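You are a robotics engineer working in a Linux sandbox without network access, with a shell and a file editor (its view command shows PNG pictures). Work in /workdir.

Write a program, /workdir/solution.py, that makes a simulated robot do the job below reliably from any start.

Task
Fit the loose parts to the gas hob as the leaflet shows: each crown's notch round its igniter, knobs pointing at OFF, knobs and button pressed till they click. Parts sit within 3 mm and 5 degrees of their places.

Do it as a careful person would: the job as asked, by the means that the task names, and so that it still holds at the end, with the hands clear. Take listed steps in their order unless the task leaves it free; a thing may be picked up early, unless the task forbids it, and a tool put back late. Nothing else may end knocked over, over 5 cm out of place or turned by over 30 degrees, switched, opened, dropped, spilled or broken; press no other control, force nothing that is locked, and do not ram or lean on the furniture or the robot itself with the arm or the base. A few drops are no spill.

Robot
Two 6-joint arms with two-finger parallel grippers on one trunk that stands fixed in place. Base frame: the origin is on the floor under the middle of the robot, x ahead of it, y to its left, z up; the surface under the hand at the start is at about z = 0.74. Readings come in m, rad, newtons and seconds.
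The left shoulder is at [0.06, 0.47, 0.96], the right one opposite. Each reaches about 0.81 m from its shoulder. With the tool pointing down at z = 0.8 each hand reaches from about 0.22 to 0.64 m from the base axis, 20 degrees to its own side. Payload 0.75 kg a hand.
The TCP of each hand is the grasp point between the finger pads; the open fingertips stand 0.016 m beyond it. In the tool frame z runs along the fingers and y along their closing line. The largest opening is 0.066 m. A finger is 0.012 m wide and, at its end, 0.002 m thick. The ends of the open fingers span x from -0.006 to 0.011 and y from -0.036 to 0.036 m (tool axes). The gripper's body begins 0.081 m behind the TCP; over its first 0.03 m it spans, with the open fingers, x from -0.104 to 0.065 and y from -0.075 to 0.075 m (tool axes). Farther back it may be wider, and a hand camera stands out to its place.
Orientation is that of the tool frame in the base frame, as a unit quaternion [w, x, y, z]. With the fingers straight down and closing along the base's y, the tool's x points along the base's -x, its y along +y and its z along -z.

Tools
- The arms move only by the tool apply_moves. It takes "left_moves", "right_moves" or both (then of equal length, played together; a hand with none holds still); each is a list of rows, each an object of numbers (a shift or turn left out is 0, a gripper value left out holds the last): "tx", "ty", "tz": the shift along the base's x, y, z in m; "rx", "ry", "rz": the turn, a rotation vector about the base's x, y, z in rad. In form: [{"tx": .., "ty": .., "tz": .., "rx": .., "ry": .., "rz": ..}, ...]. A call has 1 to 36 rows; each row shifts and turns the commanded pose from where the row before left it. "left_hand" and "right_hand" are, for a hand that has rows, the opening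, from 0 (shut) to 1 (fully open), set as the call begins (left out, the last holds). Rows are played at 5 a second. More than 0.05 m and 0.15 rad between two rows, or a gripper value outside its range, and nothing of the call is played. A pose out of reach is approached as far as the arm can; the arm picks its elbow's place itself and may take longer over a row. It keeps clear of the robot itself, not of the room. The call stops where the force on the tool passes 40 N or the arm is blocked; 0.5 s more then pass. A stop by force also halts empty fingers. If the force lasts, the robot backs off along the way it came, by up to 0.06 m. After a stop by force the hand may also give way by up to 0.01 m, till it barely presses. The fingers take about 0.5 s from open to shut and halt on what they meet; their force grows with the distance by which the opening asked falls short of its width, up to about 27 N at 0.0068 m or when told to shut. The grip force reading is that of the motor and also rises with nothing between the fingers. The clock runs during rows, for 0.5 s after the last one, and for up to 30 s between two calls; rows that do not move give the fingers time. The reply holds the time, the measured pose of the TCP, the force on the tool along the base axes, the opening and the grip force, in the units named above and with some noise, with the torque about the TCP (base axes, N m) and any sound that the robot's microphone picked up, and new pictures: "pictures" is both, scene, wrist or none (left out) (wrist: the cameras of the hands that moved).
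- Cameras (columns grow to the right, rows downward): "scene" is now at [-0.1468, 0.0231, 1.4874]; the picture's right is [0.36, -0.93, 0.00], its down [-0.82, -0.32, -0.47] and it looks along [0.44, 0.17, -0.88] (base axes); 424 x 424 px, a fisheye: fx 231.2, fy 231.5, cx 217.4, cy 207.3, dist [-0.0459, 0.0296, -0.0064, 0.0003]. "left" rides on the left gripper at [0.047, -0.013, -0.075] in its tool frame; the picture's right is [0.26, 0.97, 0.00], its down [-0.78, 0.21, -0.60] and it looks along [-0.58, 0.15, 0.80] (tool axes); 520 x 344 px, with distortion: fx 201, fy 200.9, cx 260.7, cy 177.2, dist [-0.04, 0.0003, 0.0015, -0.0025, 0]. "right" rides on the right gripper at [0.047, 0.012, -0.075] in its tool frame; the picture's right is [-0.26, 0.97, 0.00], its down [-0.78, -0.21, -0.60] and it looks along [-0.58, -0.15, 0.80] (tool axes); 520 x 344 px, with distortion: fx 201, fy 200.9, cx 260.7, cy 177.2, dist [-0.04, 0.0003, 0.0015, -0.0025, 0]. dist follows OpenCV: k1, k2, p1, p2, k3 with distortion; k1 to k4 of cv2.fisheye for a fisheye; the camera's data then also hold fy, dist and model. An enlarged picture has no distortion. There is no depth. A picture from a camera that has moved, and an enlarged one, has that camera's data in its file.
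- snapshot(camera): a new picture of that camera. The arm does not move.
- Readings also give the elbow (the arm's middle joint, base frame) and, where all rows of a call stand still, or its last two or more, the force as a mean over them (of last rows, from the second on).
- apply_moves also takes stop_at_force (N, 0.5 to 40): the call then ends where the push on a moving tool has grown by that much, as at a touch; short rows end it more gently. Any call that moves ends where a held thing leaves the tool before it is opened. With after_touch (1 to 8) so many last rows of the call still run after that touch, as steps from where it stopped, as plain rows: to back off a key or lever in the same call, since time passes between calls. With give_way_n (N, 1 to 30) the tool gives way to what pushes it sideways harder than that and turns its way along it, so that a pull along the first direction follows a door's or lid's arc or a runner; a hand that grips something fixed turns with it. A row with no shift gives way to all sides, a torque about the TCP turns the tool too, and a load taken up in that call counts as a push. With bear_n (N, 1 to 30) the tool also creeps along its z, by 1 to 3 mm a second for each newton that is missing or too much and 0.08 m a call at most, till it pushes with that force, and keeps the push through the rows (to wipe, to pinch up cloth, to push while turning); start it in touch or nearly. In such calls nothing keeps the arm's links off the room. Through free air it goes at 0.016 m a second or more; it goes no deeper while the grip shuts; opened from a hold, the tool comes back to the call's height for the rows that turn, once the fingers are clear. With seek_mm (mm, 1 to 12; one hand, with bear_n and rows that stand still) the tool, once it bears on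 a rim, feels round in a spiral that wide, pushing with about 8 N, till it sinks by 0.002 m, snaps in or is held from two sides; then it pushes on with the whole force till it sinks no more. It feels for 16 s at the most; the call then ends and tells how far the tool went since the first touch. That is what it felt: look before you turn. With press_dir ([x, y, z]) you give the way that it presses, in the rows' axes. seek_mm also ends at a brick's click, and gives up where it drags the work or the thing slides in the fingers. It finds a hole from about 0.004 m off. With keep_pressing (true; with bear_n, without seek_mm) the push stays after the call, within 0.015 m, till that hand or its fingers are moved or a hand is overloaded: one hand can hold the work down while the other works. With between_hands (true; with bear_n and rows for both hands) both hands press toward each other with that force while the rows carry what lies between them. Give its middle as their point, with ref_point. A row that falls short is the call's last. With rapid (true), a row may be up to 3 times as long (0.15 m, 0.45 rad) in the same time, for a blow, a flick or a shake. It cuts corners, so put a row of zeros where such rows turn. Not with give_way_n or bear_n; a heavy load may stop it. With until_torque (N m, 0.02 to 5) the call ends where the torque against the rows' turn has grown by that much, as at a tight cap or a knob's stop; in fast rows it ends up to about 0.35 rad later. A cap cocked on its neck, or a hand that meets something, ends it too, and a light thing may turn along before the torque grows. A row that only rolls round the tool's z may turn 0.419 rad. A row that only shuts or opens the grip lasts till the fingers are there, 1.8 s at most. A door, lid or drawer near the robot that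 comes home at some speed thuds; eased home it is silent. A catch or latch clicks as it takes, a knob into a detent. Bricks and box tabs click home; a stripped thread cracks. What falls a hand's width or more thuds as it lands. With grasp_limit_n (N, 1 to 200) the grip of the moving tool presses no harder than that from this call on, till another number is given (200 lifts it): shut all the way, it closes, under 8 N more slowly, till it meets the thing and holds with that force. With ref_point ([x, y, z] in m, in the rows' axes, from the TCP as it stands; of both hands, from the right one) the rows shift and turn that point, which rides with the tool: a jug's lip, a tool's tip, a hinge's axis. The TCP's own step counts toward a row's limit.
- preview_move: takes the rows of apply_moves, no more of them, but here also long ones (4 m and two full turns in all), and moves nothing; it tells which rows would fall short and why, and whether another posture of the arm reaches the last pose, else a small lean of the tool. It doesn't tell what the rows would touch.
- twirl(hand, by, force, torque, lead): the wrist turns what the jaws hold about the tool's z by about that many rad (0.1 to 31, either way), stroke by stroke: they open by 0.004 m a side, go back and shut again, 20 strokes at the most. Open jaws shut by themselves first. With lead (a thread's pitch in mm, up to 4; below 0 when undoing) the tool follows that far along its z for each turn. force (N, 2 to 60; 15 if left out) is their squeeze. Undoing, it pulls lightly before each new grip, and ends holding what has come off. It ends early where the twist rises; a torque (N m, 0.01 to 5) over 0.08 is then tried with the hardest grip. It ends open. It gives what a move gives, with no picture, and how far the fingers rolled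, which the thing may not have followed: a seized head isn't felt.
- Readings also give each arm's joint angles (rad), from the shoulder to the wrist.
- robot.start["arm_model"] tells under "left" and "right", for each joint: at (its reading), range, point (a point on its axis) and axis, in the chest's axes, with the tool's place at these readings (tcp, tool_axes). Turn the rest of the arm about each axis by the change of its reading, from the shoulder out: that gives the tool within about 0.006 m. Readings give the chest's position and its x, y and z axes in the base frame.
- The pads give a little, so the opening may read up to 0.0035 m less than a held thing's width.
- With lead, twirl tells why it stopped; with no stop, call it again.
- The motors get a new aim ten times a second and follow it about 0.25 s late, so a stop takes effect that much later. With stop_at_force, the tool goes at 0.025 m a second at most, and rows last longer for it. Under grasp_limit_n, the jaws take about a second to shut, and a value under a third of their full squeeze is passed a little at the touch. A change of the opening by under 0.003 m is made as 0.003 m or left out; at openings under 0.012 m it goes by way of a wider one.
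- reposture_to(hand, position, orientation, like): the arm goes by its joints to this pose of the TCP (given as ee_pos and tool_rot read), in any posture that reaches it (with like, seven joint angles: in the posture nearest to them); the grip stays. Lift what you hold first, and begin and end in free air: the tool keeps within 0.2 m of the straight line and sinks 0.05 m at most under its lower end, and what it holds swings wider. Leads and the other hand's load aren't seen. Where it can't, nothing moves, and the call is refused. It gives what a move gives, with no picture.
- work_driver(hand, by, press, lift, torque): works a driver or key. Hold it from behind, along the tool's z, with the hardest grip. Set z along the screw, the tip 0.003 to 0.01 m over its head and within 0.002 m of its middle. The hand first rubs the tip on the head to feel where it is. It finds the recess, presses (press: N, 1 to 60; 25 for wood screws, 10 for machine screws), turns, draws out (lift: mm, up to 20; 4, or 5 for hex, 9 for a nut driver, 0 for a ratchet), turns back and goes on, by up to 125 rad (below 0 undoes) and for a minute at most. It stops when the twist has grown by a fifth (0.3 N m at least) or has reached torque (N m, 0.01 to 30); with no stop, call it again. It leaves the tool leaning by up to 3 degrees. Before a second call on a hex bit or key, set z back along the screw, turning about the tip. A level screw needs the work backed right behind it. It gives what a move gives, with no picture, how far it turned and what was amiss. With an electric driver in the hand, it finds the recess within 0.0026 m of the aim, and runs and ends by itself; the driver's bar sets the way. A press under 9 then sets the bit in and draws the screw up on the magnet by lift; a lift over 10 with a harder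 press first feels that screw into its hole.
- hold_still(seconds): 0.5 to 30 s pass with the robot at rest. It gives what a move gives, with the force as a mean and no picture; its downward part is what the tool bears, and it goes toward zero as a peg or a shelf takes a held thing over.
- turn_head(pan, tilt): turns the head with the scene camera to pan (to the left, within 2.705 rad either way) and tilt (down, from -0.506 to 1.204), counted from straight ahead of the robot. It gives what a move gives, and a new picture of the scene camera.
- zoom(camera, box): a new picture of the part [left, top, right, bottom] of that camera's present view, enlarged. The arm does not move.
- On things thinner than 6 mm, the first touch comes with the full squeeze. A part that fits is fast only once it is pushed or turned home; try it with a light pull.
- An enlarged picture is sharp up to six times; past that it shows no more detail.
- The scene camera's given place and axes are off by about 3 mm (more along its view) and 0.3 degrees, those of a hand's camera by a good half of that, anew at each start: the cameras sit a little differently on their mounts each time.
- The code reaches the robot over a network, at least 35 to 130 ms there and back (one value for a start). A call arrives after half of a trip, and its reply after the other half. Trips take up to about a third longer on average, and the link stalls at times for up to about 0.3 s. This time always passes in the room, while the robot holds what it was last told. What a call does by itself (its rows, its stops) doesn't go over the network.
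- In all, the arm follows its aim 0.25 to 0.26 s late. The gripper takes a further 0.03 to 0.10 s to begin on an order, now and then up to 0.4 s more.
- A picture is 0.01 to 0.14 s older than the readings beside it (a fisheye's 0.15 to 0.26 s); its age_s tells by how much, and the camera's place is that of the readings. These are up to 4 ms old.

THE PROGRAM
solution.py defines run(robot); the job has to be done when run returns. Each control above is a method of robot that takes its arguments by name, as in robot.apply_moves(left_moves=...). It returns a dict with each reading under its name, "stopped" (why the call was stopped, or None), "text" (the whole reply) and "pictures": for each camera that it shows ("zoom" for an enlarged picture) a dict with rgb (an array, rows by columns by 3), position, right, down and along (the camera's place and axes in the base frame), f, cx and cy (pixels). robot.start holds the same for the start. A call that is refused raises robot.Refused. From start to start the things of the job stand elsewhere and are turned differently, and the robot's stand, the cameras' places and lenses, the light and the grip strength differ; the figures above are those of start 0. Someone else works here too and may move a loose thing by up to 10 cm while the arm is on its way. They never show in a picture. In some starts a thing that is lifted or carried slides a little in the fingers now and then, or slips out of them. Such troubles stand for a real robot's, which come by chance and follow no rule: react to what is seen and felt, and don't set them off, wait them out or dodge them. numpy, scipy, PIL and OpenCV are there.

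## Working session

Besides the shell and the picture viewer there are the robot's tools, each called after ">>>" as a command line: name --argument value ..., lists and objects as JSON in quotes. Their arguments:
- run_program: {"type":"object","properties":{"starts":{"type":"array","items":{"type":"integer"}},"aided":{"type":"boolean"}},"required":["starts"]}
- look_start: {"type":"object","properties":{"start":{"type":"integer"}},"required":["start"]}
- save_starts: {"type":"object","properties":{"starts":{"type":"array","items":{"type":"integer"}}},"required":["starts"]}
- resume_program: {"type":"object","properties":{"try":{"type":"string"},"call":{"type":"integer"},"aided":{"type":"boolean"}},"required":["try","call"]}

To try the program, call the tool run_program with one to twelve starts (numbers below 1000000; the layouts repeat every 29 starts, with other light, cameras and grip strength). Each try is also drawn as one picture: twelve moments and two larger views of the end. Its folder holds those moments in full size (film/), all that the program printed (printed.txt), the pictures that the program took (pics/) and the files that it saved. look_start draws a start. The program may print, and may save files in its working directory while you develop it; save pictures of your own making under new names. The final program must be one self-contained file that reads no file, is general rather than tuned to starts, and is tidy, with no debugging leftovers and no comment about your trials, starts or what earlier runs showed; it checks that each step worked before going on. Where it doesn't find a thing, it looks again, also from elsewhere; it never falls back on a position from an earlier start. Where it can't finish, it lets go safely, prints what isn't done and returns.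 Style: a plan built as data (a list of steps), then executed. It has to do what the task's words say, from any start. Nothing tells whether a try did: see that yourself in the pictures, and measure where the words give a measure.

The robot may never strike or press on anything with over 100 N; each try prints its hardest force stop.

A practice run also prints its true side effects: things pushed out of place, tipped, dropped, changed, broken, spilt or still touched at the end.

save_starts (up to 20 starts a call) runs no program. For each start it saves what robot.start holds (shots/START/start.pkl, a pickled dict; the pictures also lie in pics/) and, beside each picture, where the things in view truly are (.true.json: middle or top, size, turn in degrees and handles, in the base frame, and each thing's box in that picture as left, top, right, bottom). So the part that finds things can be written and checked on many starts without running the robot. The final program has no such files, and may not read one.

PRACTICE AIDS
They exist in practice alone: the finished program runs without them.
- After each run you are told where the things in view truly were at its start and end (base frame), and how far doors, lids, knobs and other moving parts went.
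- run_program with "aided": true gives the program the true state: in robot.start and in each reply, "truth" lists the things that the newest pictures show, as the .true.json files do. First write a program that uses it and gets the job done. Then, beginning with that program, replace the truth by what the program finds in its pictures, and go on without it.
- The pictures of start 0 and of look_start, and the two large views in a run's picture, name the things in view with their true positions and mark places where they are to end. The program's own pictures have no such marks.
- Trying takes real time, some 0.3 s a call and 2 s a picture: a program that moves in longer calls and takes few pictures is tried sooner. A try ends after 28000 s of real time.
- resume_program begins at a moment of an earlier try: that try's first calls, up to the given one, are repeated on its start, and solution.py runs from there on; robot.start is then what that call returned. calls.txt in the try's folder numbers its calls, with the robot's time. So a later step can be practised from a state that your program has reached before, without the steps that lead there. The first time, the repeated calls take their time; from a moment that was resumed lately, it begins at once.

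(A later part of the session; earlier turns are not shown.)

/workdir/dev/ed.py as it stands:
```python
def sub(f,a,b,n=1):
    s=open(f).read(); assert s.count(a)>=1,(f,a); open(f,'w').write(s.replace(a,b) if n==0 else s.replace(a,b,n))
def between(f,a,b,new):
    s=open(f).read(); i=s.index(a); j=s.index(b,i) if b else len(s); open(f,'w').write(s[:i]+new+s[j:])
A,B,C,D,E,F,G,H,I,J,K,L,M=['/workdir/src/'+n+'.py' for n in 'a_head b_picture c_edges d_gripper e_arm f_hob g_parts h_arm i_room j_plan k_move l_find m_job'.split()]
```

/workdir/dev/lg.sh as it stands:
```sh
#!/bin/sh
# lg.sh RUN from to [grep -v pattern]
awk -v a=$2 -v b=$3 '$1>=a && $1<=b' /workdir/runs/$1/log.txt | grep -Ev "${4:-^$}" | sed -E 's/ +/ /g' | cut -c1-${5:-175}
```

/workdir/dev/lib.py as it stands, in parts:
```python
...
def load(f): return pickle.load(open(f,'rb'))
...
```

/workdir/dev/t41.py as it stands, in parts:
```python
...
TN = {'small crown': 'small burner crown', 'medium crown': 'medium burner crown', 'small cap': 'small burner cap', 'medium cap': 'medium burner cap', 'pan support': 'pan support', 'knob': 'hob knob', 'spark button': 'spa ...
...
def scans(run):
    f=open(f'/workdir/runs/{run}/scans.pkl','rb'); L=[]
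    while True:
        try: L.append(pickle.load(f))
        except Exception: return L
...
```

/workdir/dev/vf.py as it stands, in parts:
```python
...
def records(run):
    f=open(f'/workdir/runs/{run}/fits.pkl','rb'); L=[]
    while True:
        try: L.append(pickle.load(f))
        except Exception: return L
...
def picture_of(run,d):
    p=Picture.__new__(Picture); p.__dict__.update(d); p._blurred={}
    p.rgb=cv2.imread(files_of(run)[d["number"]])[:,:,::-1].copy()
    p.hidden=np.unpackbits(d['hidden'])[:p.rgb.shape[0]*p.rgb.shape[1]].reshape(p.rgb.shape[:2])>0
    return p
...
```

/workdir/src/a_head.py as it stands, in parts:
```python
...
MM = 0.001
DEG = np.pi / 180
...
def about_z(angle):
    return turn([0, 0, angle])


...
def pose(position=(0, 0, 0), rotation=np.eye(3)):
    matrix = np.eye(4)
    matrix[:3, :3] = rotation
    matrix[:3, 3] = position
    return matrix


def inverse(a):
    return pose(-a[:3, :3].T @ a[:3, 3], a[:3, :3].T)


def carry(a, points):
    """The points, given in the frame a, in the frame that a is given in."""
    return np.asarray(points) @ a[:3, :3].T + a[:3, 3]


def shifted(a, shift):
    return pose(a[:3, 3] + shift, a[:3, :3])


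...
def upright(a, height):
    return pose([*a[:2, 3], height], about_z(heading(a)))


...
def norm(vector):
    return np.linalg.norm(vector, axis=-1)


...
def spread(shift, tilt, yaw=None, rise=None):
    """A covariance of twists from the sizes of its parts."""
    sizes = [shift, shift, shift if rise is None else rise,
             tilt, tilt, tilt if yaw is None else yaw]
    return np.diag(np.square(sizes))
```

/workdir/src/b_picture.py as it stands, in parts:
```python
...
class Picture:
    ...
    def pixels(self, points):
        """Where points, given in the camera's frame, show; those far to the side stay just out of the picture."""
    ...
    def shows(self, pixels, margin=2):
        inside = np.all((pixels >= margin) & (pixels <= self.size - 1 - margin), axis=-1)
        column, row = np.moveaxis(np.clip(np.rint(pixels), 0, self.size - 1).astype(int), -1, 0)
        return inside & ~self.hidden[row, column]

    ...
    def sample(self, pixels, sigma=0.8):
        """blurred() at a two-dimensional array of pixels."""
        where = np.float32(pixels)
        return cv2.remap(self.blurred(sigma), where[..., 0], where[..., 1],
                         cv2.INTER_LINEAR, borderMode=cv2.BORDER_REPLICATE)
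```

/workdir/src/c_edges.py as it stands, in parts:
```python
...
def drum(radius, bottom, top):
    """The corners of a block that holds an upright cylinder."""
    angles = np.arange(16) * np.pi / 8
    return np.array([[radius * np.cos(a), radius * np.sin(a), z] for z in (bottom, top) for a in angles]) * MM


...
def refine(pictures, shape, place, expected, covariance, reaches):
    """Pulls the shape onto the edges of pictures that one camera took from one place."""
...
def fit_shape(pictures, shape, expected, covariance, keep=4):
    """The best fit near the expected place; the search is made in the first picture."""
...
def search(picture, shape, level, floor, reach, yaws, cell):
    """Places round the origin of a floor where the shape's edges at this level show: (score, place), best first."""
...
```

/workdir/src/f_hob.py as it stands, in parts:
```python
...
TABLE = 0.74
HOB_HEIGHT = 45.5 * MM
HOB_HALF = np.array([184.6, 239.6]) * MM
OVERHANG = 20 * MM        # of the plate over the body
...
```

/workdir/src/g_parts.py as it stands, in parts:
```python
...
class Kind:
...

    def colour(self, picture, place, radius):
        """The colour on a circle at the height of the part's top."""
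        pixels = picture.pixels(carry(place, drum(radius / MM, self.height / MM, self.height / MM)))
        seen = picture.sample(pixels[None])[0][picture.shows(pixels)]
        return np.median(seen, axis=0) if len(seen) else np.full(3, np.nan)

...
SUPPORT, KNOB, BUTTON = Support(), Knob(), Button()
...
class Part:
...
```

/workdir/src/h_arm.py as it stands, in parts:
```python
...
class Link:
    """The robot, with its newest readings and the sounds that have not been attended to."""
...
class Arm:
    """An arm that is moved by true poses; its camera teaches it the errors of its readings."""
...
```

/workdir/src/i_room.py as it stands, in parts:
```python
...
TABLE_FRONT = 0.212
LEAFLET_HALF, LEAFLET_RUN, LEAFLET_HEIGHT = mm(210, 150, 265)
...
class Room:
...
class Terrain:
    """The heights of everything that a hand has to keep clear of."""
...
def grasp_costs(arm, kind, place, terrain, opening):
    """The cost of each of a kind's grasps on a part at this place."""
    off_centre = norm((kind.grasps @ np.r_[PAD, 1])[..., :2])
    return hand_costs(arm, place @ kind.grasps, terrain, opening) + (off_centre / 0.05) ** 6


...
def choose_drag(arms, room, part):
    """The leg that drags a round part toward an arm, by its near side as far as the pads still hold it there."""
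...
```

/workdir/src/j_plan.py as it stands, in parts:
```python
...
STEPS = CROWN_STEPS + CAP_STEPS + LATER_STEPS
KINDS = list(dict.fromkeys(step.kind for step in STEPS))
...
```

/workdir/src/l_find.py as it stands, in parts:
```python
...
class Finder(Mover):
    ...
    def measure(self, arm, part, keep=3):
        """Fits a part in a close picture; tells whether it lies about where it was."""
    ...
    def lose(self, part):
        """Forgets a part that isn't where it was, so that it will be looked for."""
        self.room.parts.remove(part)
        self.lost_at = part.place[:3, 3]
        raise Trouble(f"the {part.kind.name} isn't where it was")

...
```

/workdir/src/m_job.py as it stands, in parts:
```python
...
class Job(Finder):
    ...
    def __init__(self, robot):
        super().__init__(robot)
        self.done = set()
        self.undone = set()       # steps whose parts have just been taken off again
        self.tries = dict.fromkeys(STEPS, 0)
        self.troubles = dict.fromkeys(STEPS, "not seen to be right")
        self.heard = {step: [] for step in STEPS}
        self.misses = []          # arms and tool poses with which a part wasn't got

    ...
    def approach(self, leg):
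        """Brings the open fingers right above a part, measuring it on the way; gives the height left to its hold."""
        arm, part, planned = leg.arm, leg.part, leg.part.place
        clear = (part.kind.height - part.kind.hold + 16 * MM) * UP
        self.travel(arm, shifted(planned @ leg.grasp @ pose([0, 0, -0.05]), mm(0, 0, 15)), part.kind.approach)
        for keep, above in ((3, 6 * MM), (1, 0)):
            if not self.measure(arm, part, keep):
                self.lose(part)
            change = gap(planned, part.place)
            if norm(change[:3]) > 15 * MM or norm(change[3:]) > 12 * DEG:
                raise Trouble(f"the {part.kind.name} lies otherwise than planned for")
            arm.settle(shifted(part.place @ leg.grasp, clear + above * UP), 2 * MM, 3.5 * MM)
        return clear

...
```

```bash
cd /workdir; ls -lt dev | head -12; cat dev/t45.py | head -50; cat dev/drops.sh; sed -n 1,60p src/a_head.py
```

```text
total 664
-rw-r--r-- 1 agent agent    948 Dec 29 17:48 t50.py
-rw-r--r-- 1 agent agent    441 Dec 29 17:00 tr.sh
-rw-r--r-- 1 agent agent   2169 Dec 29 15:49 x_far.py
-rw-r--r-- 1 agent agent   9085 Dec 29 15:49 hook.py
-rw-r--r-- 1 agent agent   1527 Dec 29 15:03 x_drag.py
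-rw-r--r-- 1 agent agent    483 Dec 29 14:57 t45.py
-rw-r--r-- 1 agent agent   1217 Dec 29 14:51 t44.py
-rw-r--r-- 1 agent agent    784 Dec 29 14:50 t43.py
-rw-r--r-- 1 agent agent   1418 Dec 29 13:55 t42.py
-rw-r--r-- 1 agent agent   1280 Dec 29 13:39 x_flip.py
-rw-r--r-- 1 agent agent   2313 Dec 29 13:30 x_flip2.py
exec(open('/workdir/dev/t44.py').read().split('for kind in KINDS')[0])
d=np.array([np.cos(0.2),np.sin(0.2),0])
for h in (10.5,21.5):
  for tilt in (32,40,44,47,50,53):
    out=[]
    for r in (0.66,0.68,0.70,0.71,0.72,0.73,0.735,0.74):
        p=K.shoulder+r*d; p[2]=TABLE+h*MM; rot=tool_rotation(0.2,tilt*DEG); tool=pose(p-rot@PAD,rot)
        q,re=arm.joints_for(tool); out.append('%.3f: q1 %.2f q4 %.2f'%(r,q[1],q[4]*(1 if abs(q[3])<1 else -1)))
    print(h,tilt,' | '.join(out))
#!/bin/sh
# drops.sh RUN [from to]
awk -v a=${2:-0} -v b=${3:-99999} '$1>=a && $1<=b' /workdir/runs/$1/log.txt | grep -E "DROPPING|TROUBLE|STOPPED|ADOPT|ACT (uncover|put_aside)|END .*False|CRASH" | grep -Ev "it sank|slipped out|ADOPT .*(\[\]|13)$" | sed -E 's/ +/ /g; s/\(the readings.*//; s/; the commanded.*//; s/apply_moves stopped in//; s/sightings -> //; s/\.[0-9]//g; s/TROUBLE (the )?/T /; s/isn.t where it was/lost/; s/lies otherwise than planned for/otherwise/' | tr -d "'()" | awk '{k=$0; sub(/^ *[0-9]+ /,"",k); if(k==p){n++}else{if(n)printf " x%d",n+1; printf "%s%s",(k~/^DROP/?"\n":" |"),$0; n=0}; p=k} END{print ""}'
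"""Fits the loose parts of a gas hob in the order of its leaflet.

Every part and the hob itself are known as edge models. The head camera finds
them roughly; the hand cameras fit the models closely, which also tells how
far each hand truly lies from its readings. The job is a list of steps (see
PLAN); each step is done, checked in a picture and repeated if need be.
"""
import itertools
import re
from dataclasses import dataclass, field
from functools import cached_property

import cv2
import numpy as np
from scipy import ndimage
from scipy.spatial.transform import Rotation

MM = 0.001
DEG = np.pi / 180
UP = np.array([0.0, 0.0, 1.0])


class Trouble(Exception):
    """Something didn't go as planned; the step is taken up again from what can be seen."""


# ------------------------------------------------------------------ poses

def turn(vector):
    return Rotation.from_rotvec(vector).as_matrix()


def turn_of(matrix):
    return Rotation.from_matrix(matrix).as_rotvec()


def about_y(angle):
    return turn([0, angle, 0])


def about_z(angle):
    return turn([0, 0, angle])


def mm(*values):
    return np.array(values, float) * MM


def pose(position=(0, 0, 0), rotation=np.eye(3)):
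    matrix = np.eye(4)
    matrix[:3, :3] = rotation
    matrix[:3, 3] = position
    return matrix


def inverse(a):
    return pose(-a[:3, :3].T @ a[:3, 3], a[:3, :3].T)


def carry(a, points):
```

```bash
cd /workdir; cat > dev/t51.py <<'EOF'
import glob,re,numpy as np
out=[];runs=0
for f in sorted(glob.glob('runs/03[3-9]*/log.txt')):
    T=open(f).read()
    if 'DROPPING' in T or 'FAR' in T or 'FINISHED' not in T: continue
    runs+=1; last=None; slip=-99; pend=None; n=0
    for l in T.split('\n'):
        if not l[:4].strip().isdigit(): continue
        c=int(l[:4])
        m=re.search(r'LEG \w+ (.*?) from \[(.*?)\].* cost ([\d.]+|inf)',l)
        if m:
            if pend and pend[3] is not None: out.append((f.split('/')[1],pend[0],pend[1],pend[2],pend[3],float(m[3]))); pend=None
            last=(m[1],np.array(m[2].split(),float))
        if 'slipped' in l or 'HELD' in l: slip=c
        if "isn't where it was" in l and c-slip>3 and last and not pend: pend=[c,last[0],last[1],None]
        m=re.search(r"ADOPT .*'\[(.*?)\]'",l)
        if m and pend: pend[3]=np.array(m[1].split(),float)
print(runs,len(out))
for r,c,k,a,b,cost in out: print(r[9:],c,k[:12],a[:3].round().astype(int),(b-a)[:3].round().astype(int),'%.0f'%np.hypot(*(b-a)[:2]),'dyaw %.0f'%((b[5]-a[5]+180)%360-180),cost)
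EOF
python3 dev/t51.py; cat dev/t44.py dev/t43.py
```

```text
49 27
74 328 medium cap [ 102 -506  -47] [-60  63   1] 87 dyaw 0 2.4
75 183 medium cap [-109 -340  -46] [ 17 -60  -4] 63 dyaw -15 4.7
77 40 medium crown [-118 -321  -46] [-58  34   0] 67 dyaw -1 0.5
78 80 small crown [ -27 -292  -46] [-60  16   0] 62 dyaw -2 2.1
81 39 medium crown [-121 -363  -46] [ 8 73  0] 73 dyaw -2 1.3
86 40 medium crown [-160 -346  -46] [16 70  0] 72 dyaw 3 0.2
86 287 small cap [-156 -300  -46] [1 0 0] 1 dyaw -45 0.3
87 165 medium crown [-124 -340  -46] [57 17  0] 59 dyaw 1 0.8
88 238 medium cap [-149 -300  -46] [ -1 -60   0] 60 dyaw -45 1.7
92 40 medium crown [-130 -311  -46] [-2 32  0] 32 dyaw -0 0.3
93 215 medium cap [ -69 -440  -46] [ 11 -70   0] 71 dyaw -30 1.9
101 145 medium crown [ 143 -330  -46] [46 71  0] 85 dyaw 2 26.8
101 154 medium crown [ 189 -259  -46] [ 0 -1  0] 1 dyaw 0 26.8
101 164 medium crown [ 189 -260  -46] [0 0 0] 0 dyaw 0 26.8
105 177 medium crown [ 185 -328  -46] [-67  16   0] 69 dyaw 0 3.0
105 335 small cap [-156 -380  -46] [-3  0  0] 3 dyaw -45 0.2
105 343 small cap [-159 -380  -46] [0 0 0] 0 dyaw 0 0.2
107 98 small crown [ -23 -289  -46] [-90  25   0] 94 dyaw 2 2.7
112 481 pan support [209 359 -44] [-291 -827   -1] 877 dyaw 152 2.0
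114 289 medium cap [-149 -300  -46] [ 65 380  56] 386 dyaw -15 1.8
115 84 small crown [ -13 -313  -46] [-56  50   0] 75 dyaw 2 1.4
118 72 small crown [ -34 -366  -46] [-11  97   0] 98 dyaw 0 1.7
118 645 knob [-162 -400  -46] [-1  2  0] 2 dyaw 0 0.3
118 731 knob [-162 -400  -46] [-1  0  0] 1 dyaw -0 0.3
119 161 medium crown [ 151 -301  -46] [-76 -35   0] 84 dyaw 4 1.2
120 110 medium crown [ -84 -120    0] [ 117 -252  -46] 277 dyaw -64 2.8
121 38 medium crown [-131 -311  -46] [-36  40   0] 54 dyaw -1 0.3
import sys; sys.argv=['x']
exec(open('/workdir/dev/t41.py').read())
class R_: pass
def arms_of(run):
    n=int(run.split('start')[-1]); r=R_(); r.start=load(f'/workdir/shots/{n}/start.pkl'); l=Link(r); return [Arm(l,h) for h in ('left','right')]
run='028_start4'
arms=arms_of(run); s=[s for s in scans(run) if s['lost'] is not None][1]; F=finder_of(s); room=F.room; room.parts=[]; H=inverse(room.hob)
print(room.hob[:3,3], room.leaflet[:3,3])
arm=arms[1]; K=arm.kinematics; print(K.shoulder,K.upper,K.forearm,K.hand,K.limits)
terrain=Terrain(room)
for kind in KINDS:
    if kind is SUPPORT: continue
    out=[]
    for tilt in (40,44,47,50,53,56,59,62):
        best=None
        for r in np.arange(0.70,0.80,0.002):
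            d=np.array([np.cos(0.2),np.sin(0.2),0]); p=K.shoulder+r*d; p[2]=TABLE
            rot=tool_rotation(0.2,tilt*DEG); hold=p+kind.hold*UP-d*(7*MM+0.12*kind.width); tool=pose(hold-rot@PAD,rot)
            c=hand_costs(arm,tool[None],terrain,kind.approach)[0]
            if np.isfinite(c): best=(round(r,3),round(c,1),arm.joints_for(tool)[0][1:3].round(2).tolist(),round(float(arm.joints_for(tool)[1]),3))
        out.append((tilt,best))
    print(kind.name)
    for o in out: print('   ',o)
import re,glob,sys,numpy as np
rows=[]
for f in sorted(glob.glob('runs/02[4-9]_start*/log.txt')):
    L=open(f).read().split('\n')
    prev=''
    for i,l in enumerate(L):
        m=re.search(r'steer \[(\S+) (\S+) (\S+)\] dz (\S+) F \[(.*)\]',l)
        if m:
            e=np.array([float(m.group(k)) for k in (1,2,3)]); dz=float(m.group(4)); F=np.array([float(x) for x in m.group(5).split()])
            first='steer' not in prev
            rows.append((f.split('/')[1],int(l.split()[0]),first,e,dz,F))
        prev=l
first=[r for r in rows if r[2]]
ez=np.array([r[3][2] for r in first]); print(len(first),np.percentile(ez,[0,0.5,1,2,5,25,50,75,95,99,100]))
for r in first:
    if r[3][2]<-5.5: print(r)
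print('high force')
for r in rows:
    if np.linalg.norm(r[5])>22: print(r)
```

```bash
cd /workdir; ls shots | xargs; sh dev/lg.sh 039_start118 641 650 'steer|settle' 150; sh dev/lg.sh 039_start118 728 735 'steer|settle' 150; sh dev/lg.sh 037_start105 333 336 'steer|settle' 150;  sh dev/lg.sh 036_start86 285 288 'steer|settle' 150; sh dev/lg.sh 039_start112 478 490 'steer|settle' 150; sed -n 205,262p src/g_parts.py
```

```text
0 1 10 11 12 13 14 15 16 17 18 19 2 20 21 22 23 24 25 26 27 28 3 4 5 6 7 8 9
 641 grip 48.0 -> 48.6 [-0.5 0.1 -0.1 -0.0 0.0 -0.0]
 642 line [-0.6 -0.3 -0.7 -0.4 0.2 -0.1] F [ 2. 3. -6.] n 1
 642 LEG left knob from [-162.0 -400.0 -45.5 0.0 0.0 -75.0] to [-138.0 -140.0 3.3 0.0 0.0 -0.0] final cost 0.3 tilt 0 q [ 1.14 0.84 1.28 0. 1.04 -1.2 
 643 cross right [ 0.27 -0.47 1.08] miss [3.5 6.5 8.7 0.7 -0.8 0.1]
 644 cross left [ 0.276 -0.006 0.825] miss [-1.8 2.9 -7.4 0.8 1.0 -0.0]
 645 fit 645 knob m0.91 n159 [-1.8 0.3 -2.0 -0.1 0.0 0.3] mark 1.00
 645 fit 645 knob m0.92 n160 [-1.8 0.3 -2.2 -0.1 0.0 0.2] mark 1.00
 645 MEASURE knob False True at [-162.0 -400.0 752.0] yaw -75.0 tilt 0.0
 645 TROUBLE the knob isn't where it was
 645 ACT find
 646 cross left [0.295 0.029 0.9 ] miss [2.6 -0.1 -7.6 1.5 1.0 -0.8]
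 647 fit 647 knob m0.79 n132 [0.3 1.3 -0.7 0.0 -0.0 -75.3] mark 0.98 spot
 647 fit 647 toppled knob OnSide m0.56 n98 [0.1 -1.8 0.0 -0.0 0.0 175.2] mark 0.00 spot
 648 cross left [0.29 0.027 0.827] miss [1.3 1.0 2.6 0.2 -0.2 0.4]
 649 fit 649 knob m0.91 n148 [0.1 0.7 -2.0 0.3 -0.3 0.6] mark 1.00
 649 MEASURE knob True True at [-162.9 -398.2 752.0] yaw -74.7 tilt 0.0
 649 ADOPT 2 sightings -> [('knob', '[-162.9 -398.2 -45.5 0.0 0.0 -74.7]')]
 649 LEG left knob from [-162.9 -398.2 -45.5 0.0 0.0 -74.7] to [-138.0 -140.0 3.3 0.0 0.0 -0.0] final cost 0.3 tilt 0 q [ 1.14 0.83 1.29 0. 1.03 -1.2 
 650 cross left [ 0.275 -0.004 0.825] miss [-2.1 3.9 -3.9 3.1 1.2 -0.3]
 728 line [0.2 1.8 -3.8 0.0 0.1 0.1] F [-1. -1. -6.] n 1
 728 LEG left knob from [-162.0 -400.0 -45.5 -0.0 -0.0 -90.0] to [-138.0 -195.0 3.3 0.0 0.0 -0.0] final cost 0.3 tilt 0 q [ 1.14 0.84 1.28 0. 1.04 -1.
 729 cross right [ 0.27 -0.47 1.08] miss [3.2 7.2 12.0 0.6 -0.7 0.1]
 730 cross left [ 0.276 -0.006 0.825] miss [-1.0 4.0 -6.3 1.3 1.0 0.0]
 731 fit 731 knob m0.90 n158 [-2.0 -1.0 -1.9 -0.1 -0.0 -0.3] mark 1.00
 731 fit 731 knob m0.91 n159 [-2.0 -1.0 -2.1 -0.2 0.0 -0.4] mark 1.00
 731 MEASURE knob False True at [-162.0 -400.0 752.0] yaw -90.0 tilt 0.0
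 731 TROUBLE the knob isn't where it was
 731 ACT find
 732 cross left [0.295 0.029 0.9 ] miss [2.5 -0.3 -6.8 2.1 1.0 -0.9]
 733 fit 733 knob m0.82 n138 [0.2 1.3 -0.4 0.0 -0.0 -90.0] mark 0.98 spot
 733 fit 733 toppled knob OnSide m0.54 n94 [-0.8 -1.5 0.1 -0.0 0.0 175.0] mark 0.00 spot
 734 cross left [0.29 0.025 0.827] miss [-1.0 0.4 1.8 -0.0 -0.1 0.5]
 735 fit 735 knob m0.91 n148 [-0.0 0.6 -2.0 0.3 -0.3 -0.4] mark 1.00
 735 MEASURE knob True True at [-163.1 -399.5 752.0] yaw -90.4 tilt 0.0
 735 ADOPT 2 sightings -> [('knob', '[-163.1 -399.5 -45.5 -0.0 -0.0 -90.4]')]
 735 LEG left knob from [-163.1 -399.5 -45.5 -0.0 -0.0 -90.4] to [-138.0 -195.0 3.3 0.0 0.0 -0.0] final cost 0.3 tilt 0 q [ 1.14 0.84 1.28 0. 1.04 -1.
 335 fit 335 small cap m0.85 n107 [0.2 0.2 -0.4 -0.2 0.0 -0.0] mark 0.00
 335 fit 335 toppled small cap Upturned m0.71 n99 [0.0 -0.0 -0.1 -0.4 -0.0 0.0] 
 335 fit 335 small cap m0.85 n107 [0.3 0.1 -0.5 -0.5 0.0 -0.0] mark 0.00
 335 fit 335 toppled small cap Upturned m0.72 n100 [0.0 0.0 -0.0 -0.3 0.0 0.0] 
 335 MEASURE small cap False True at [-156.8 -380.2 746.0] yaw 44.8 tilt 0.0
 335 TROUBLE the small cap isn't where it was
 335 ACT find
 336 cross left [0.308 0.056 0.903] miss [1.3 -4.1 -0.2 2.4 -0.8 -0.3]
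 287 fit 287 small cap m0.85 n107 [-0.1 -0.0 -1.0 -0.0 -0.1 0.0] mark 0.00
 287 fit 287 toppled small cap Upturned m0.74 n103 [0.0 0.0 -0.1 -0.3 0.0 -0.0] 
 287 fit 287 small cap m0.85 n107 [0.0 -0.1 -1.1 -0.3 -0.2 -0.0] mark 0.00
 287 fit 287 toppled small cap Upturned m0.74 n103 [-0.0 0.1 0.1 -0.1 0.1 -0.0] 
 287 MEASURE small cap False True at [-156.3 -298.6 746.0] yaw 44.9 tilt 0.0
 287 TROUBLE the small cap isn't where it was
 287 ACT find
 288 cross left [0.297 0.039 0.904] miss [2.4 0.7 -2.1 2.6 -0.4 0.1]
 479 cross left [0.27 0.47 1.08] miss [-1.8 -2.4 1.1 0.5 0.8 -0.4]
 480 cross right [ 0.337 -0.072 0.827] miss [-2.4 -2.4 -3.7 -1.5 -0.6 0.8]
 481 fit 481 knob m0.00 n0 [0.0 0.0 0.0 -0.0 -0.0 -0.0] mark 0.10
 481 fit 481 knob m0.00 n0 [-0.0 -0.0 0.0 0.0 -0.0 0.0] mark 0.10
 481 fit 481 knob m0.00 n0 [-0.0 -0.0 0.0 0.1 -0.0 0.0] mark 0.10
 481 MEASURE knob False False at [-134.0 -408.5 752.1] yaw 115.6 tilt 0.1
 481 TROUBLE the knob isn't where it was
 481 ACT find
 482 cross right [ 0.336 -0.08 0.9 ] miss [-0.8 1.5 -4.8 -0.3 0.3 -0.2]
 483 fit 483 knob m0.74 n132 [-1.0 0.1 -0.6 -0.0 -0.0 -38.9] mark 0.92 spot
 483 fit 483 knob m0.71 n127 [0.6 -0.4 -0.6 -0.0 -0.0 112.5] mark 0.99 spot
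 483 fit 483 toppled knob OnSide m0.59 n103 [0.8 1.5 0.1 -0.1 0.0 3.3] mark 0.00 spot
 483 fit 483 toppled knob OnSide m0.52 n60 [0.6 -1.3 -0.0 -0.0 0.1 -178.6] mark 0.00 spot
 484 cross right [ 0.389 -0.133 0.827] miss [-1.3 -2.8 0.7 0.1 0.6 -0.5]
 485 fit 485 knob m0.92 n148 [-0.6 0.9 0.6 -0.1 -0.1 1.1] mark 1.00
 485 MEASURE knob True True at [-82.2 -468.0 752.0] yaw 113.7 tilt 0.0
 485 ADOPT 4 sightings -> [('knob', '[-82.2 -468.0 -45.5 0.0 0.0 113.6]')]
 485 LEG right knob from [-82.2 -468.0 -45.5 0.0 0.0 113.6] to [-182.0 -340.0 -45.5 -0.0 -0.0 -120.0] relay cost 2.0 tilt 0 q [0.87 0.67 1.61 0.02 0.8
 486 cross right [ 0.369 -0.111 0.825] miss [1.1 1.3 0.3 0.4 1.0 0.4]
 487 fit 487 knob m0.89 n155 [-0.6 0.4 0.5 0.0 0.1 0.1] mark 1.00
 487 MEASURE knob True True at [-82.7 -467.6 752.0] yaw 113.8 tilt 0.0
 489 fit 489 knob m0.81 n141 [-0.4 0.3 0.2 -0.0 -0.0 -0.1] mark 1.00
 489 MEASURE knob True True at [-83.1 -467.3 752.0] yaw 113.7 tilt 0.0
        return [([along, 0, self.hold], tool_rotation(yaw, tilt))
                for along in mm(30, 54) for yaw in (0, np.pi) for tilt in TILTS]

    def turns(self):
        return np.arange(4) * np.pi / 2


class PushFit(Kind):
    """A small part with a bore in its foot. Its profile gives radius and height of foot, seam, shoulder and top."""

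    clicks, may_lean = True, False

    def __init__(self, name, profile):
        (radius, _), *_, (_, level), (_, height) = profile
        super().__init__(name, radius, height, level, 2 * radius, 12)
        self.profile = profile
        self.blocks = [np.vstack([drum(radius, z, z) for radius, z in profile])]
        foot, seam, shoulder, _ = profile
        for (radius, z), facing in [(foot, NEAR), (foot, (0, -1)), (seam, NEAR), (shoulder, NEAR), (shoulder, (0, 1))]:
            self.underside.circle(mm(0, 0, z), radius * MM, ANY, 0.5, facing, step=MM)
        self.underside.circle(mm(0, 0, 1.5), 3 * MM, DARK, facing=(0, -1))
        on_side = OnSide(self)
        self.toppled = [OnHead(self, on_side), on_side]

    def is_there(self, picture, fit):
        return fit.matched > TRACKED and not self.shows_bore(picture, fit.place)


class Knob(PushFit):
    period = 2 * np.pi
    clear_mark = 0.7

    def __init__(self):
        super().__init__("knob", [(18, 0), (18, 12.6), (16.5, 22.9), (15, 24)])
        for (radius, z), weight, facing in zip(self.profile, (0.7, 0.4, 1, 0.7), (NEAR, (1, 0.15), (1, 1), (0, 0))):
            self.outline.circle(mm(0, 0, z), radius * MM, ANY, weight, facing, step=1.5 * MM)
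        for side in (1, -1):
            self.mark.line(mm(4.5, side * 1.63, 24.5), mm(13.5, side * 1.63, 24.5), [0, side, 0], LIGHT, step=0.7 * MM)
        self.mark.line(mm(2.9, -1, 24.5), mm(2.9, 1, 24.5), [-1, 0, 0], LIGHT)

    @staticmethod
    def has_colour(difference):
        return difference[0] < -0.15 or difference[1] < -0.15


class Button(PushFit):
    def __init__(self):
        super().__init__("spark button", [(9, 0), (9, 8.9), (9, 14.9), (8, 16)])
        for radius, z, weight, facing in [(9, 0, 1, NEAR), (9, 14.9, 1, (1, 1)), (8, 16, 0.7, (0, 0))]:
            self.outline.circle(mm(0, 0, z), radius * MM, ANY, weight, facing, step=MM)

    @staticmethod
    def has_colour(difference):
        return difference[2] > 0.12

    def is_there(self, picture, fit):
        return super().is_there(picture, fit) and self.stands_out(picture, fit.place)[2] > 0.035
```

```bash
cd /workdir; python3 dev/vf.py raw c3 039_start118 645 037_start105 335 036_start86 287
```

```text
(no output)
```

View /workdir/view/a.png

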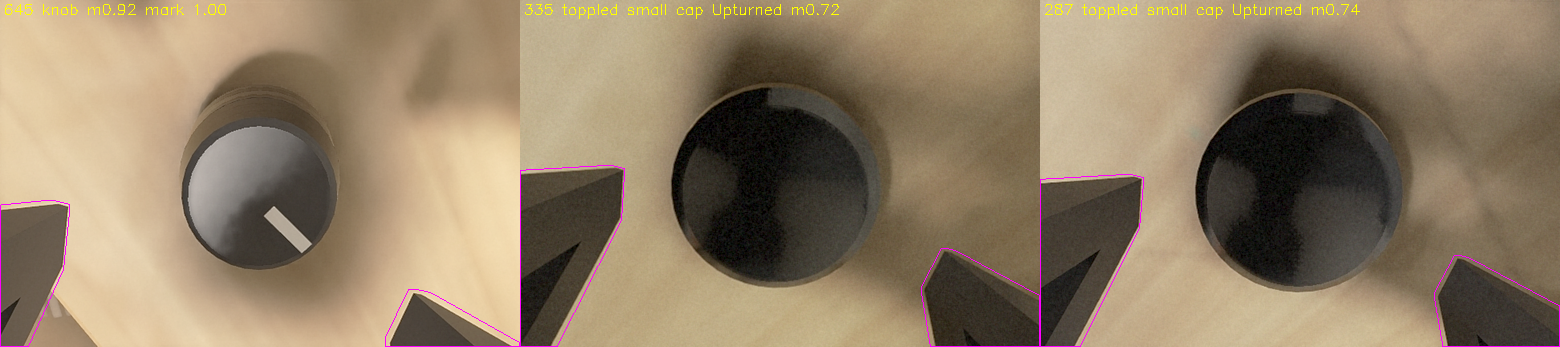

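```bash
cd /workdir; cat > dev/t52.py <<'EOF'
__name__='x'
exec(open('/workdir/dev/vf.py').read())
ALL={k.name + ('' if k.proper is k else ' ' + type(k).__name__):k for k in KINDS + [t for k in KINDS for t in k.toppled]}
def ring(kind,p,place,radius):
    px=p.pixels(carry(place,drum(radius/MM,kind.height/MM,kind.height/MM))); return p.sample(px[None])[0][p.shows(px)]
out=[]
for run in sys.argv[2:]:
    run=os.path.basename(run)
    if not os.path.exists(f'runs/{run}/fits.pkl'): continue
    for r in records(run):
        k=ALL.get(r['shape'])
        if k is None or r['matched']<0.42 or 'spot' in r['note']: continue
        try:
            if isinstance(k,Upturned):
                p=picture_of(run,r['pics'][0]); place=r['place']
                if r['note']: place=fit_shape([p],k.outline,place,spread(2*MM,2*DEG)).place
                f=refine([p],k.spigot,place,place,spread(0.7*MM,DEG),(6,4,3,2))
                out.append((run,r['call'],r['shape'],bool(r['note']),r['matched'],f.matched,f.count))
            elif isinstance(k,(PushFit,OnHead)) and r['note']:
                p=picture_of(run,r['pics'][0]); a,b=ring(k,p,r['place'],MM),ring(k,p,r['place'],6.5*MM)
                if len(a) and len(b): out.append((run,r['call'],r['shape'],True,r['matched'],np.median(a[:,0])-np.median(b[:,0]),np.median(a[:,0])-np.percentile(b[:,0],25)))
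        except Exception as e: pass
pickle.dump(out,open(sys.argv[1],'wb'))
EOF
grep -l "MEASURE toppled.*True" runs/*/log.txt | xargs -n1 dirname > /tmp/top.txt; wc -l /tmp/top.txt
(timeout 570 python3 dev/t52.py /tmp/a.pkl runs/037_start* runs/039_start* runs/036_start8* & timeout 570 python3 dev/t52.py /tmp/b.pkl $(grep -v "runs/03[679]" /tmp/top.txt | tail -30); wait)
python3 - <<'EOF'
import pickle,numpy as np,collections
D=collections.defaultdict(list)
for f in 'ab':
    for r in pickle.load(open(f'/tmp/{f}.pkl','rb')): D[(f,r[2].replace('small ','').replace('medium ',''),r[3])].append(r)
np.set_printoptions(precision=2,suppress=True,linewidth=200)
for k,v in sorted(D.items()):
    a=np.array([r[5:] for r in v]); print(k,len(v),np.percentile(a[:,0],[0,1,5,25,50,75,95,99,100]),np.percentile(a[:,1],[0,1,5,25,50,95,100]))
EOF
```

```text
28 /tmp/top.txt
('a', 'knob', True) 1652 [-0.33 -0.16 -0.11 -0.02 -0.01  0.    0.03  0.07  0.44] [-0.06 -0.02  0.    0.02  0.03  0.14  0.76]
('a', 'spark button', True) 492 [-0.13 -0.08 -0.05 -0.01  0.    0.01  0.04  0.07  0.14] [-0.04 -0.01  0.    0.01  0.02  0.08  0.31]
('a', 'toppled cap Upturned', False) 527 [0.   0.   0.   0.01 0.06 0.13 0.27 0.42 0.44] [ 0.    0.    0.    0.87  3.28 14.11 21.95]
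('a', 'toppled crown Upturned', False) 125 [0.   0.   0.   0.09 0.13 0.15 0.21 0.23 0.24] [ 0.    0.    0.05  5.86  7.6  17.21 19.81]
('b', 'knob', True) 829 [-0.2  -0.17 -0.08 -0.02 -0.01  0.01  0.03  0.08  0.27] [-0.07 -0.02 -0.    0.02  0.03  0.16  0.61]
('b', 'spark button', True) 318 [-1.13 -1.04 -0.06 -0.01  0.    0.01  0.05  0.12  0.21] [-1.11 -1.02 -0.02  0.01  0.03  0.14  0.56]
('b', 'toppled cap Upturned', False) 225 [0.   0.   0.   0.04 0.08 0.18 0.64 0.74 0.88] [ 0.    0.    0.08  1.66  3.72 40.48 58.76]
('b', 'toppled cap Upturned', True) 180 [0.   0.   0.02 0.09 0.49 0.67 0.75 0.83 0.88] [ 0.    0.    1.17  3.74 18.59 50.31 58.76]
('b', 'toppled crown Upturned', False) 126 [0.   0.01 0.09 0.43 0.71 0.83 0.88 0.89 0.89] [ 0.    1.17  5.28 23.36 40.34 72.75 74.05]
('b', 'toppled crown Upturned', True) 196 [0.19 0.23 0.3  0.56 0.74 0.83 0.88 0.89 0.92] [10.18 15.07 18.98 32.96 43.03 72.16 74.05]
('b', 'toppled knob OnHead', True) 31 [-1.45 -1.39 -1.24 -1.17 -1.06 -0.82 -0.44 -0.41 -0.41] [-1.37 -1.32 -1.2  -1.1  -0.97 -0.42 -0.38]
('b', 'toppled spark button OnHead', True) 8 [-1.14 -1.13 -1.08 -0.73 -0.57 -0.43 -0.28 -0.23 -0.22] [-1.13 -1.11 -1.06 -0.71 -0.53 -0.23 -0.17]
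```

```bash
cd /workdir; python3 - <<'EOF'
import pickle
for f in 'ab':
    print(f,[(r[0][:3]+r[0][9:],r[1],round(r[5],2)) for r in pickle.load(open(f'/tmp/{f}.pkl','rb')) if 'cap Upturned' in r[2] and not r[3] and r[5]>0.33])
EOF
grep -n "colour(" src/*.py | grep -v "def "
```

```text
a [('037105', 331, np.float64(0.4)), ('037105', 335, np.float64(0.43)), ('037105', 335, np.float64(0.44)), ('037105', 341, np.float64(0.39)), ('037105', 343, np.float64(0.44)), ('037105', 343, np.float64(0.43)), ('037105', 349, np.float64(0.4)), ('037105', 353, np.float64(0.37)), ('03686', 283, np.float64(0.34)), ('03686', 287, np.float64(0.44)), ('03686', 287, np.float64(0.44)), ('03686', 294, np.float64(0.38))]
b [('0261', 471, np.float64(0.44)), ('0261', 473, np.float64(0.63)), ('0261', 475, np.float64(0.66)), ('0261', 477, np.float64(0.71)), ('0261', 583, np.float64(0.5)), ('0261', 585, np.float64(0.52)), ('0261', 588, np.float64(0.61)), ('0262', 562, np.float64(0.49)), ('0262', 565, np.float64(0.7)), ('0262', 571, np.float64(0.56)), ('0262', 599, np.float64(0.75)), ('0262', 604, np.float64(0.52)), ('0262', 608, np.float64(0.57)), ('0281', 427, np.float64(0.6)), ('0281', 429, np.float64(0.54)), ('0281', 434, np.float64(0.72)), ('0281', 557, np.float64(0.61)), ('0281', 559, np.float64(0.68)), ('0281', 561, np.float64(0.88)), ('0283', 388, np.float64(0.42)), ('0283', 390, np.float64(0.51)), ('0283', 393, np.float64(0.54)), ('0283', 488, np.float64(0.53)), ('0283', 490, np.float64(0.63)), ('0283', 493, np.float64(0.76)), ('0284', 415, np.float64(0.52)), ('0284', 417, np.float64(0.68)), ('0284', 420, np.float64(0.64)), ('0285', 391, np.float64(0.46)), ('0285', 393, np.float64(0.53)), ('0285', 398, np.float64(0.63)), ('0285', 525, np.float64(0.57)), ('0285', 527, np.float64(0.7)), ('0285',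 529, np.float64(0.7)), ('03581', 331, np.float64(0.34))]
src/g_parts.py:65:        return self.colour(picture, place, 0.6 * self.radius) - self.colour(picture, place, 1.2 * self.radius + 4 * MM)
src/g_parts.py:68:        return (self.colour(picture, place, MM) - self.colour(picture, place, 6.5 * MM))[0] < -0.3
src/g_parts.py:264:        return fit.matched > 0.3 and self.has_colour(self.stands_out(picture, fit.place))
src/g_parts.py:317:                and self.proper.has_colour(self.stands_out(picture, fit.place)))
src/g_parts.py:356:        difference = self.colour(picture, middle, 0.4 * self.level) - self.colour(picture, middle, 1.2 * self.radius)
src/g_parts.py:357:        return fit.matched > 0.5 and self.proper.has_colour(difference)
```

```bash
cd /workdir; python3 - <<'EOF'
exec(open('dev/ed.py').read())
sub(G, '''    def colour(self, picture, place, radius):
''', '''    def colour(self, picture, place, radius, percentile=50):
''')
sub(G, "return np.median(seen, axis=0) if len(seen)", "return np.percentile(seen, percentile, axis=0) if len(seen)")
sub(G, '''        return (self.colour(picture, place, MM) - self.colour(picture, place, 6.5 * MM))[0] < -0.3
''', '''        """Whether the middle of its top is darker than even the shaded side of the ring round it."""
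        return (self.colour(picture, place, MM) - self.colour(picture, place, 6.5 * MM, 25))[0] < -0.2
''')
sub(M, '''            if not self.measure(arm, part, keep):
                self.lose(part)
''', '''            if not self.measure(arm, part, keep):
                self.misses.append((arm, planned @ leg.grasp))
                self.lose(part)
''')
sub(M, "# arms and tool poses with which a part wasn't got", "# arms and tool poses with which a part wasn't seen or got")
EOF
cat dev/t41.py; python3 -c "
import json,glob
print(glob.glob('shots/0/*'), glob.glob('shots/0/pics/*'))
print(json.load(open(glob.glob('shots/0/pics/*scene.true.json')[0])))" | cut -c1-1200; sed -n '/^class Part/,$p' src/g_parts.py | head -24; sed -n 1,25p src/f_hob.py
```

```text
"""offline: scans of a campaign -> which lost parts are sighted, and which false sightings pass"""
__name__='x'
exec(open('/workdir/dev/vf.py').read())
TN = {'small crown': 'small burner crown', 'medium crown': 'medium burner crown', 'small cap': 'small burner cap', 'medium cap': 'medium burner cap', 'pan support': 'pan support', 'knob': 'hob knob', 'spark button': 'spark button cap'}
ALL={k.name + ('' if k.proper is k else ' ' + type(k).__name__):k for k in KINDS + [t for k in KINDS for t in k.toppled]}
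def scans(run):
    f=open(f'/workdir/runs/{run}/scans.pkl','rb'); L=[]
    while True:
        try: L.append(pickle.load(f))
        except Exception: return L
def finder_of(s):
    F=Finder.__new__(Finder); F.room=Room(s['hob'],s['leaflet'],[Part(ALL[n],p,True) for n,p in s['parts']]); F.lost_at=s['lost']; return F
def lost_truth(s,F):
    out=[]
    for t in s['truth']:
        for k in F.missing():
            if t['name']==TN[k.name]:
                c=np.array(t['centre'])-s['thob']*[1,1,0]; c=carry(upright(F.room.hob,0),c)
                if all(norm(c-carry(p.place,p.kind.height/2*UP))>0.02 for p in F.room.parts if p.kind.proper is k): out.append((k,c,t['tilt']))
    return out
def md(g): return '[' + ' '.join('%.0f' % v for v in np.asarray(g) * 1e3) + ']'
if len(sys.argv)>1 and 'start' in sys.argv[1]:
  only=[int(a) for a in sys.argv[2:]]
  for run in [sys.argv[1]]:
    for s in scans(run):
        if s['lost'] is None or 'number' not in s['pic']: continue
        if only and not any(0<=s['pic']['number']-o<40 for o in only): continue
        F=finder_of(s); p=picture_of(run,s['pic']); T=lost_truth(s,F); H=inverse(F.room.hob)
        T=[t for t in T if norm(t[1][:2]-s['centre'][:2])<0.16]
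        res=[]
        for tag,S in (('flat',F.scan(p,s['centre'])),('askew',F.scan_askew(p,s['centre']) if p.name!='zoom' or p.focal[0]<900 and p.camera[2,3]<1.3 else [])):
            for m,q in sorted(S,key=lambda x:-x[0]):
                mid=carry(q.place,q.kind.height/2*UP)
                good=any(k is q.kind.proper and norm(mid-c)<0.02 and (tilt>78)==(q.kind is not k) for k,c,tilt in T)
                if F.room.admits(q) or good:
                    r='%s:%s%s %s m%.2f l%.0f%s'%(tag,'' if good else 'FALSE ',type(q.kind).__name__,md(carry(H,mid)),m,lean(q.place)/DEG,'' if F.room.admits(q) else ' REFUSED')
                    if not good or not any(('FALSE' not in x and x.startswith(tag)) for x in res): res.append(r)
        if T or res: print(run[-6:],s['pic']['number'],'head' if p.camera[2,3]>1.3 else 'hand','|',[(k.name,md(carry(H,c)),round(t)) for k,c,t in T],'|',res[:5],flush=True)
['shots/0/start.pkl', 'shots/0/pics'] ['shots/0/pics/000_scene.png', 'shots/0/pics/000_left.json', 'shots/0/pics/000_left.png', 'shots/0/pics/000_scene.json', 'shots/0/pics/000_scene.true.json', 'shots/0/pics/000_right.true.json', 'shots/0/pics/000_right.png', 'shots/0/pics/000_left.true.json', 'shots/0/pics/000_right.json']
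{'time_s': 0.0, 'things': [{'name': 'medium burner crown', 'centre': [0.565, -0.045, 0.751], 'size': [0.073, 0.073, 0.023], 'yaw': -83.0, 'tilt': 0, 'foot_top_z': [0.74, 0.763], 'box': [282, 150, 299, 165]}, {'name': 'medium burner cap', 'centre': [0.379, -0.324, 0.746], 'size': [0.062, 0.062, 0.012], 'yaw': -61.0, 'tilt': 0, 'foot_top_z': [0.74, 0.752], 'box': [338, 207, 351, 222]}, {'name': 'pan support', 'centre': [0.342, 0.635, 0.763], 'size': [0.143, 0.143, 0.046], 'yaw': -93.0, 'tilt': 0, 'foot_top_z': [0.74, 0.786], 'box': [112, 135, 147, 166]}, {'name': 'medium burner crown', 'centre': [0.296, -0.009, 0.751], 'size': [0.073, 0.073, 0.023], 'yaw': -101.0, 'tilt': 0, 'foot_top_z': [0.74, 0.763], 'box': [258, 197, 278, 215]}, {'name': 'medium burner cap', 'centre': [0.594, -0.14, 0.746], 'size': [0.062, 0.062, 0.012], 'yaw': -74.0, 'tilt': 0, 'foot_top_z': [0.74, 0.752], 'box': [305, 154, 318, 167]}, {'name': 'pan support', 'centre': [0.513, 0.645, 0.763], 'size': [0.143, 0.143, 0.046], 'yaw': -98.0, 'tilt': 0, 'foot_top_z': [0.74, 0.786], 'box': [131, 112, 164, 140]}, {'name': 'small burner crown', 'centre': [0.455, -0.009, 0.751], 'size': [0.059, 0.059, 0.023], 'yaw': -142.0
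class Part:
    kind: Kind
    place: np.ndarray
    turn_known: bool
    step: object = None       # the step that it is meant for
    given_up: bool = False    # no hand can get at it

    @property
    def top(self):
        return carry(self.place, self.kind.height * UP)

    @property
    def surroundings(self):
        return carry(self.place, drum(self.kind.radius / MM + 12, 0, self.kind.height / MM))


def fit_under_cap(picture, kind, seat, cap_kind, cap):
    """The fit of a crown of which only the flange shows; its seat and its cap are given in the camera's frame."""
    picture.cover(cap_kind.blocks, cap)
    expected = pose(cap[:3, 3] - CAP_RISE * seat[:3, 2], seat[:3, :3])
    axes = both_axes(seat[:3, :3])
    covariance = axes @ spread(1.1 * MM, 0.5 * DEG, 8 * DEG, 1.5 * MM) @ axes.T
    place = fit_shape([picture], kind.outline, expected, covariance, 8).place
    place = turned(place, -heading(inverse(expected) @ place))
# ---------------------------------------------------------------- the hob
# Its frame lies in the middle of the plate's top, with x toward the back.

TABLE = 0.74
HOB_HEIGHT = 45.5 * MM
HOB_HALF = np.array([184.6, 239.6]) * MM
OVERHANG = 20 * MM        # of the plate over the body
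BASE_HEIGHT = 7.4 * MM
SOCKET_SPAN = 49.5 * MM


@dataclass(frozen=True, eq=False)
class Burner:
    name: str
    size: str
    centre: np.ndarray
    outer: float
    bore: float
    igniter: float


BURNERS = [
    Burner("rear left", "medium", mm(88, 145, 0), *mm(39.5, 20.7, 33)),
    Burner("front", "small", mm(-88, 60, 0), *mm(32.6, 13.8, 26)),
    Burner("rear right", "medium", mm(88, -135, 0), *mm(39.5, 20.7, 33)),
```

```bash
cd /workdir; cat > dev/t53.py <<'EOF'
import sys,json; argv=sys.argv; sys.argv=['x']
exec(open('/workdir/dev/t41.py').read())
class R_: pass
def arms_of(n):
    r=R_(); r.start=load(f'/workdir/shots/{n}/start.pkl'); l=Link(r); return [Arm(l,h) for h in ('left','right')]
def room_of(n):
    runs=[r for r in glob.glob('runs/03[5679]_start*') if int(r.split('start')[-1])%29==n]
    s=scans(os.path.basename(runs[0]))[-1]
    T={}
    for f in glob.glob(f'shots/{n}/pics/*.true.json'):
        for t in json.load(open(f))['things']: T[t['name'],round(t['centre'][0],2),round(t['centre'][1],2)]=t
    hob=[t for t in T.values() if t['name']=='gas hob'][0]['centre']; H=pose([hob[0],hob[1],TABLE+HOB_HEIGHT])
    room=Room(H,upright(H@inverse(s['hob'])@s['leaflet'],TABLE))
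    for t in T.values():
        for k in KINDS:
            if TN[k.name]==t['name']: room.parts.append(Part(k,pose([*t['centre'][:2],TABLE],about_z(t['yaw']*DEG)),True))
    return room
if __name__=='x' and len(argv)>2:
  rng=np.random.default_rng(int(argv[1])); out=[]
  for n in range(int(argv[1]),29,2):
    arms,room=arms_of(n),room_of(n)
    for part in room.parts:
        home=part.place; step=[s for s in STEPS if s.kind is part.kind][0]
        for rep in range(int(argv[2])):
            for _ in range(50):
                a=rng.uniform(0,2*np.pi); p=shifted(home,rng.uniform(0.05,0.1)*about_z(a)[:,0]); c=p[:3,3]; r=part.kind.radius
                loc=np.abs(carry(inverse(room.hob),c)[:2])-(HOB_HALF-OVERHANG*(part.kind is not SUPPORT))
                lf=carry(inverse(room.leaflet),c)
                if norm(np.maximum(loc,0))>r+0.003 and c[0]>TABLE_FRONT+r and not(lf[0]>-r and abs(lf[1])<LEAFLET_HALF+r) and all(norm((c-o.place[:3,3])[:2])>r+o.kind.radius+0.003 for o in room.parts if o is not part): break
            part.place=p
            terrain=Terrain(room,without=part)
            pick=min(grasp_costs(arm,part.kind,p,terrain,part.kind.approach).min() for arm in arms)
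            drag=choose_drag(arms,room,part).cost if pick>20 and part.kind is not SUPPORT else np.inf
            out.append((n,part.kind.name,home[:3,3],c,carry(inverse(room.hob),c),[norm((c-a.kinematics.shoulder)[:2]) for a in arms],pick,drag))
        part.place=home
  pickle.dump(out,open(f'/tmp/mc{argv[1]}.pkl','wb'))
EOF
(timeout 570 python3 dev/t53.py 0 12 & timeout 570 python3 dev/t53.py 1 12; wait); cat > dev/t54.py <<'EOF'
import pickle,numpy as np,collections
R=pickle.load(open('/tmp/mc0.pkl','rb'))+pickle.load(open('/tmp/mc1.pkl','rb'))
D=collections.defaultdict(list)
for r in R: D[r[1]].append(r)
for k,v in D.items():
    bad=[r for r in v if r[6]>27 and r[7]>30]
    print(k,len(v),'tight(>7) %.1f%%'%(100*np.mean([7<r[6]<=27 for r in v])),'drag %.1f%%'%(100*np.mean([r[6]>27 and r[7]<=30 for r in v])),'fail %.1f%%'%(100*len(bad)/len(v)))
    print('   ',[(r[0],int(r[4][0]*1e3),int(r[4][1]*1e3),'%.0f'%(min(r[5])*1e3),'%.0f'%r[6]) for r in bad][:14])
EOF
python3 dev/t54.py
```

```text
medium crown 696 tight(>7) 3.9% drag 3.6% fail 5.9%
    [(4, 296, -320, '786', 'inf'), (4, 189, -251, '721', '49'), (4, 277, -373, '750', 'inf'), (4, 290, -371, '762', 'inf'), (4, 201, -243, '735', 'inf'), (6, 334, -330, '776', 'inf'), (6, 325, -222, '718', '131'), (6, 354, -312, '784', 'inf'), (6, 350, -317, '783', 'inf'), (6, 329, -306, '759', 'inf'), (6, 370, -233, '763', 'inf'), (8, 155, -293, '747', 'inf'), (8, 151, -295, '744', 'inf'), (8, 160, -289, '748', 'inf')]
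medium cap 696 tight(>7) 1.0% drag 1.1% fail 4.0%
    [(2, 274, -464, '770', 'inf'), (2, 300, -555, '749', 'inf'), (2, 276, -457, '776', 'inf'), (2, 313, -515, '778', 'inf'), (4, 308, -429, '763', 'inf'), (10, 294, -385, '753', 'inf'), (12, 209, -416, '744', 'inf'), (12, 225, -442, '741', 'inf'), (24, 248, -392, '753', 'inf'), (24, 252, -411, '749', 'inf'), (24, 290, -365, '803', 'inf'), (24, 262, -421, '754', 'inf'), (24, 270, -393, '773', 'inf'), (24, 251, -316, '792', 'inf')]
pan support 1032 tight(>7) 0.0% drag 0.0% fail 1.0%
    [(18, 131, 615, '748', 'inf'), (18, 102, 634, '743', 'inf'), (22, 268, 454, '737', 'inf'), (22, 277, 427, '737', 'inf'), (22, 271, 437, '734', 'inf'), (11, 307, 497, '810', 'inf'), (11, 288, 487, '789', 'inf'), (11, 289, 488, '790', 'inf'), (15, 234, 603, '767', 'inf'), (21, 229, 636, '799', 'inf')]
small crown 348 tight(>7) 0.0% drag 0.0% fail 2.0%
    [(8, 21, -253, '619', '35'), (20, 32, -254, '656', '35'), (24, 41, -255, '662', '35'), (3, 55, -252, '541', '33'), (9, -36, -252, '507', '35'), (13, 41, -259, '638', '28'), (19, 10, -252, '575', '33')]
small cap 348 tight(>7) 0.0% drag 0.0% fail 0.9%
    [(16, -5, -249, '526', '46'), (26, 131, -263, '671', '51'), (26, 142, -265, '680', '54')]
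knob 1044 tight(>7) 0.0% drag 0.0% fail 0.4%
    [(4, -154, -251, '460', '46'), (4, -98, -250, '497', '48'), (6, 265, -376, '745', 'inf'), (23, -37, -251, '541', '46')]
spark button 336 tight(>7) 0.0% drag 1.5% fail 2.7%
    [(9, 210, -354, '752', 'inf'), (19, 191, -269, '721', '49'), (19, 274, -344, '781', 'inf'), (19, 217, -278, '748', 'inf'), (19, 212, -291, '752', 'inf'), (19, 190, -292, '734', 'inf'), (19, 228, -320, '756', 'inf'), (27, 274, -373, '765', 'inf'), (27, 246, -338, '761', 'inf')]
```

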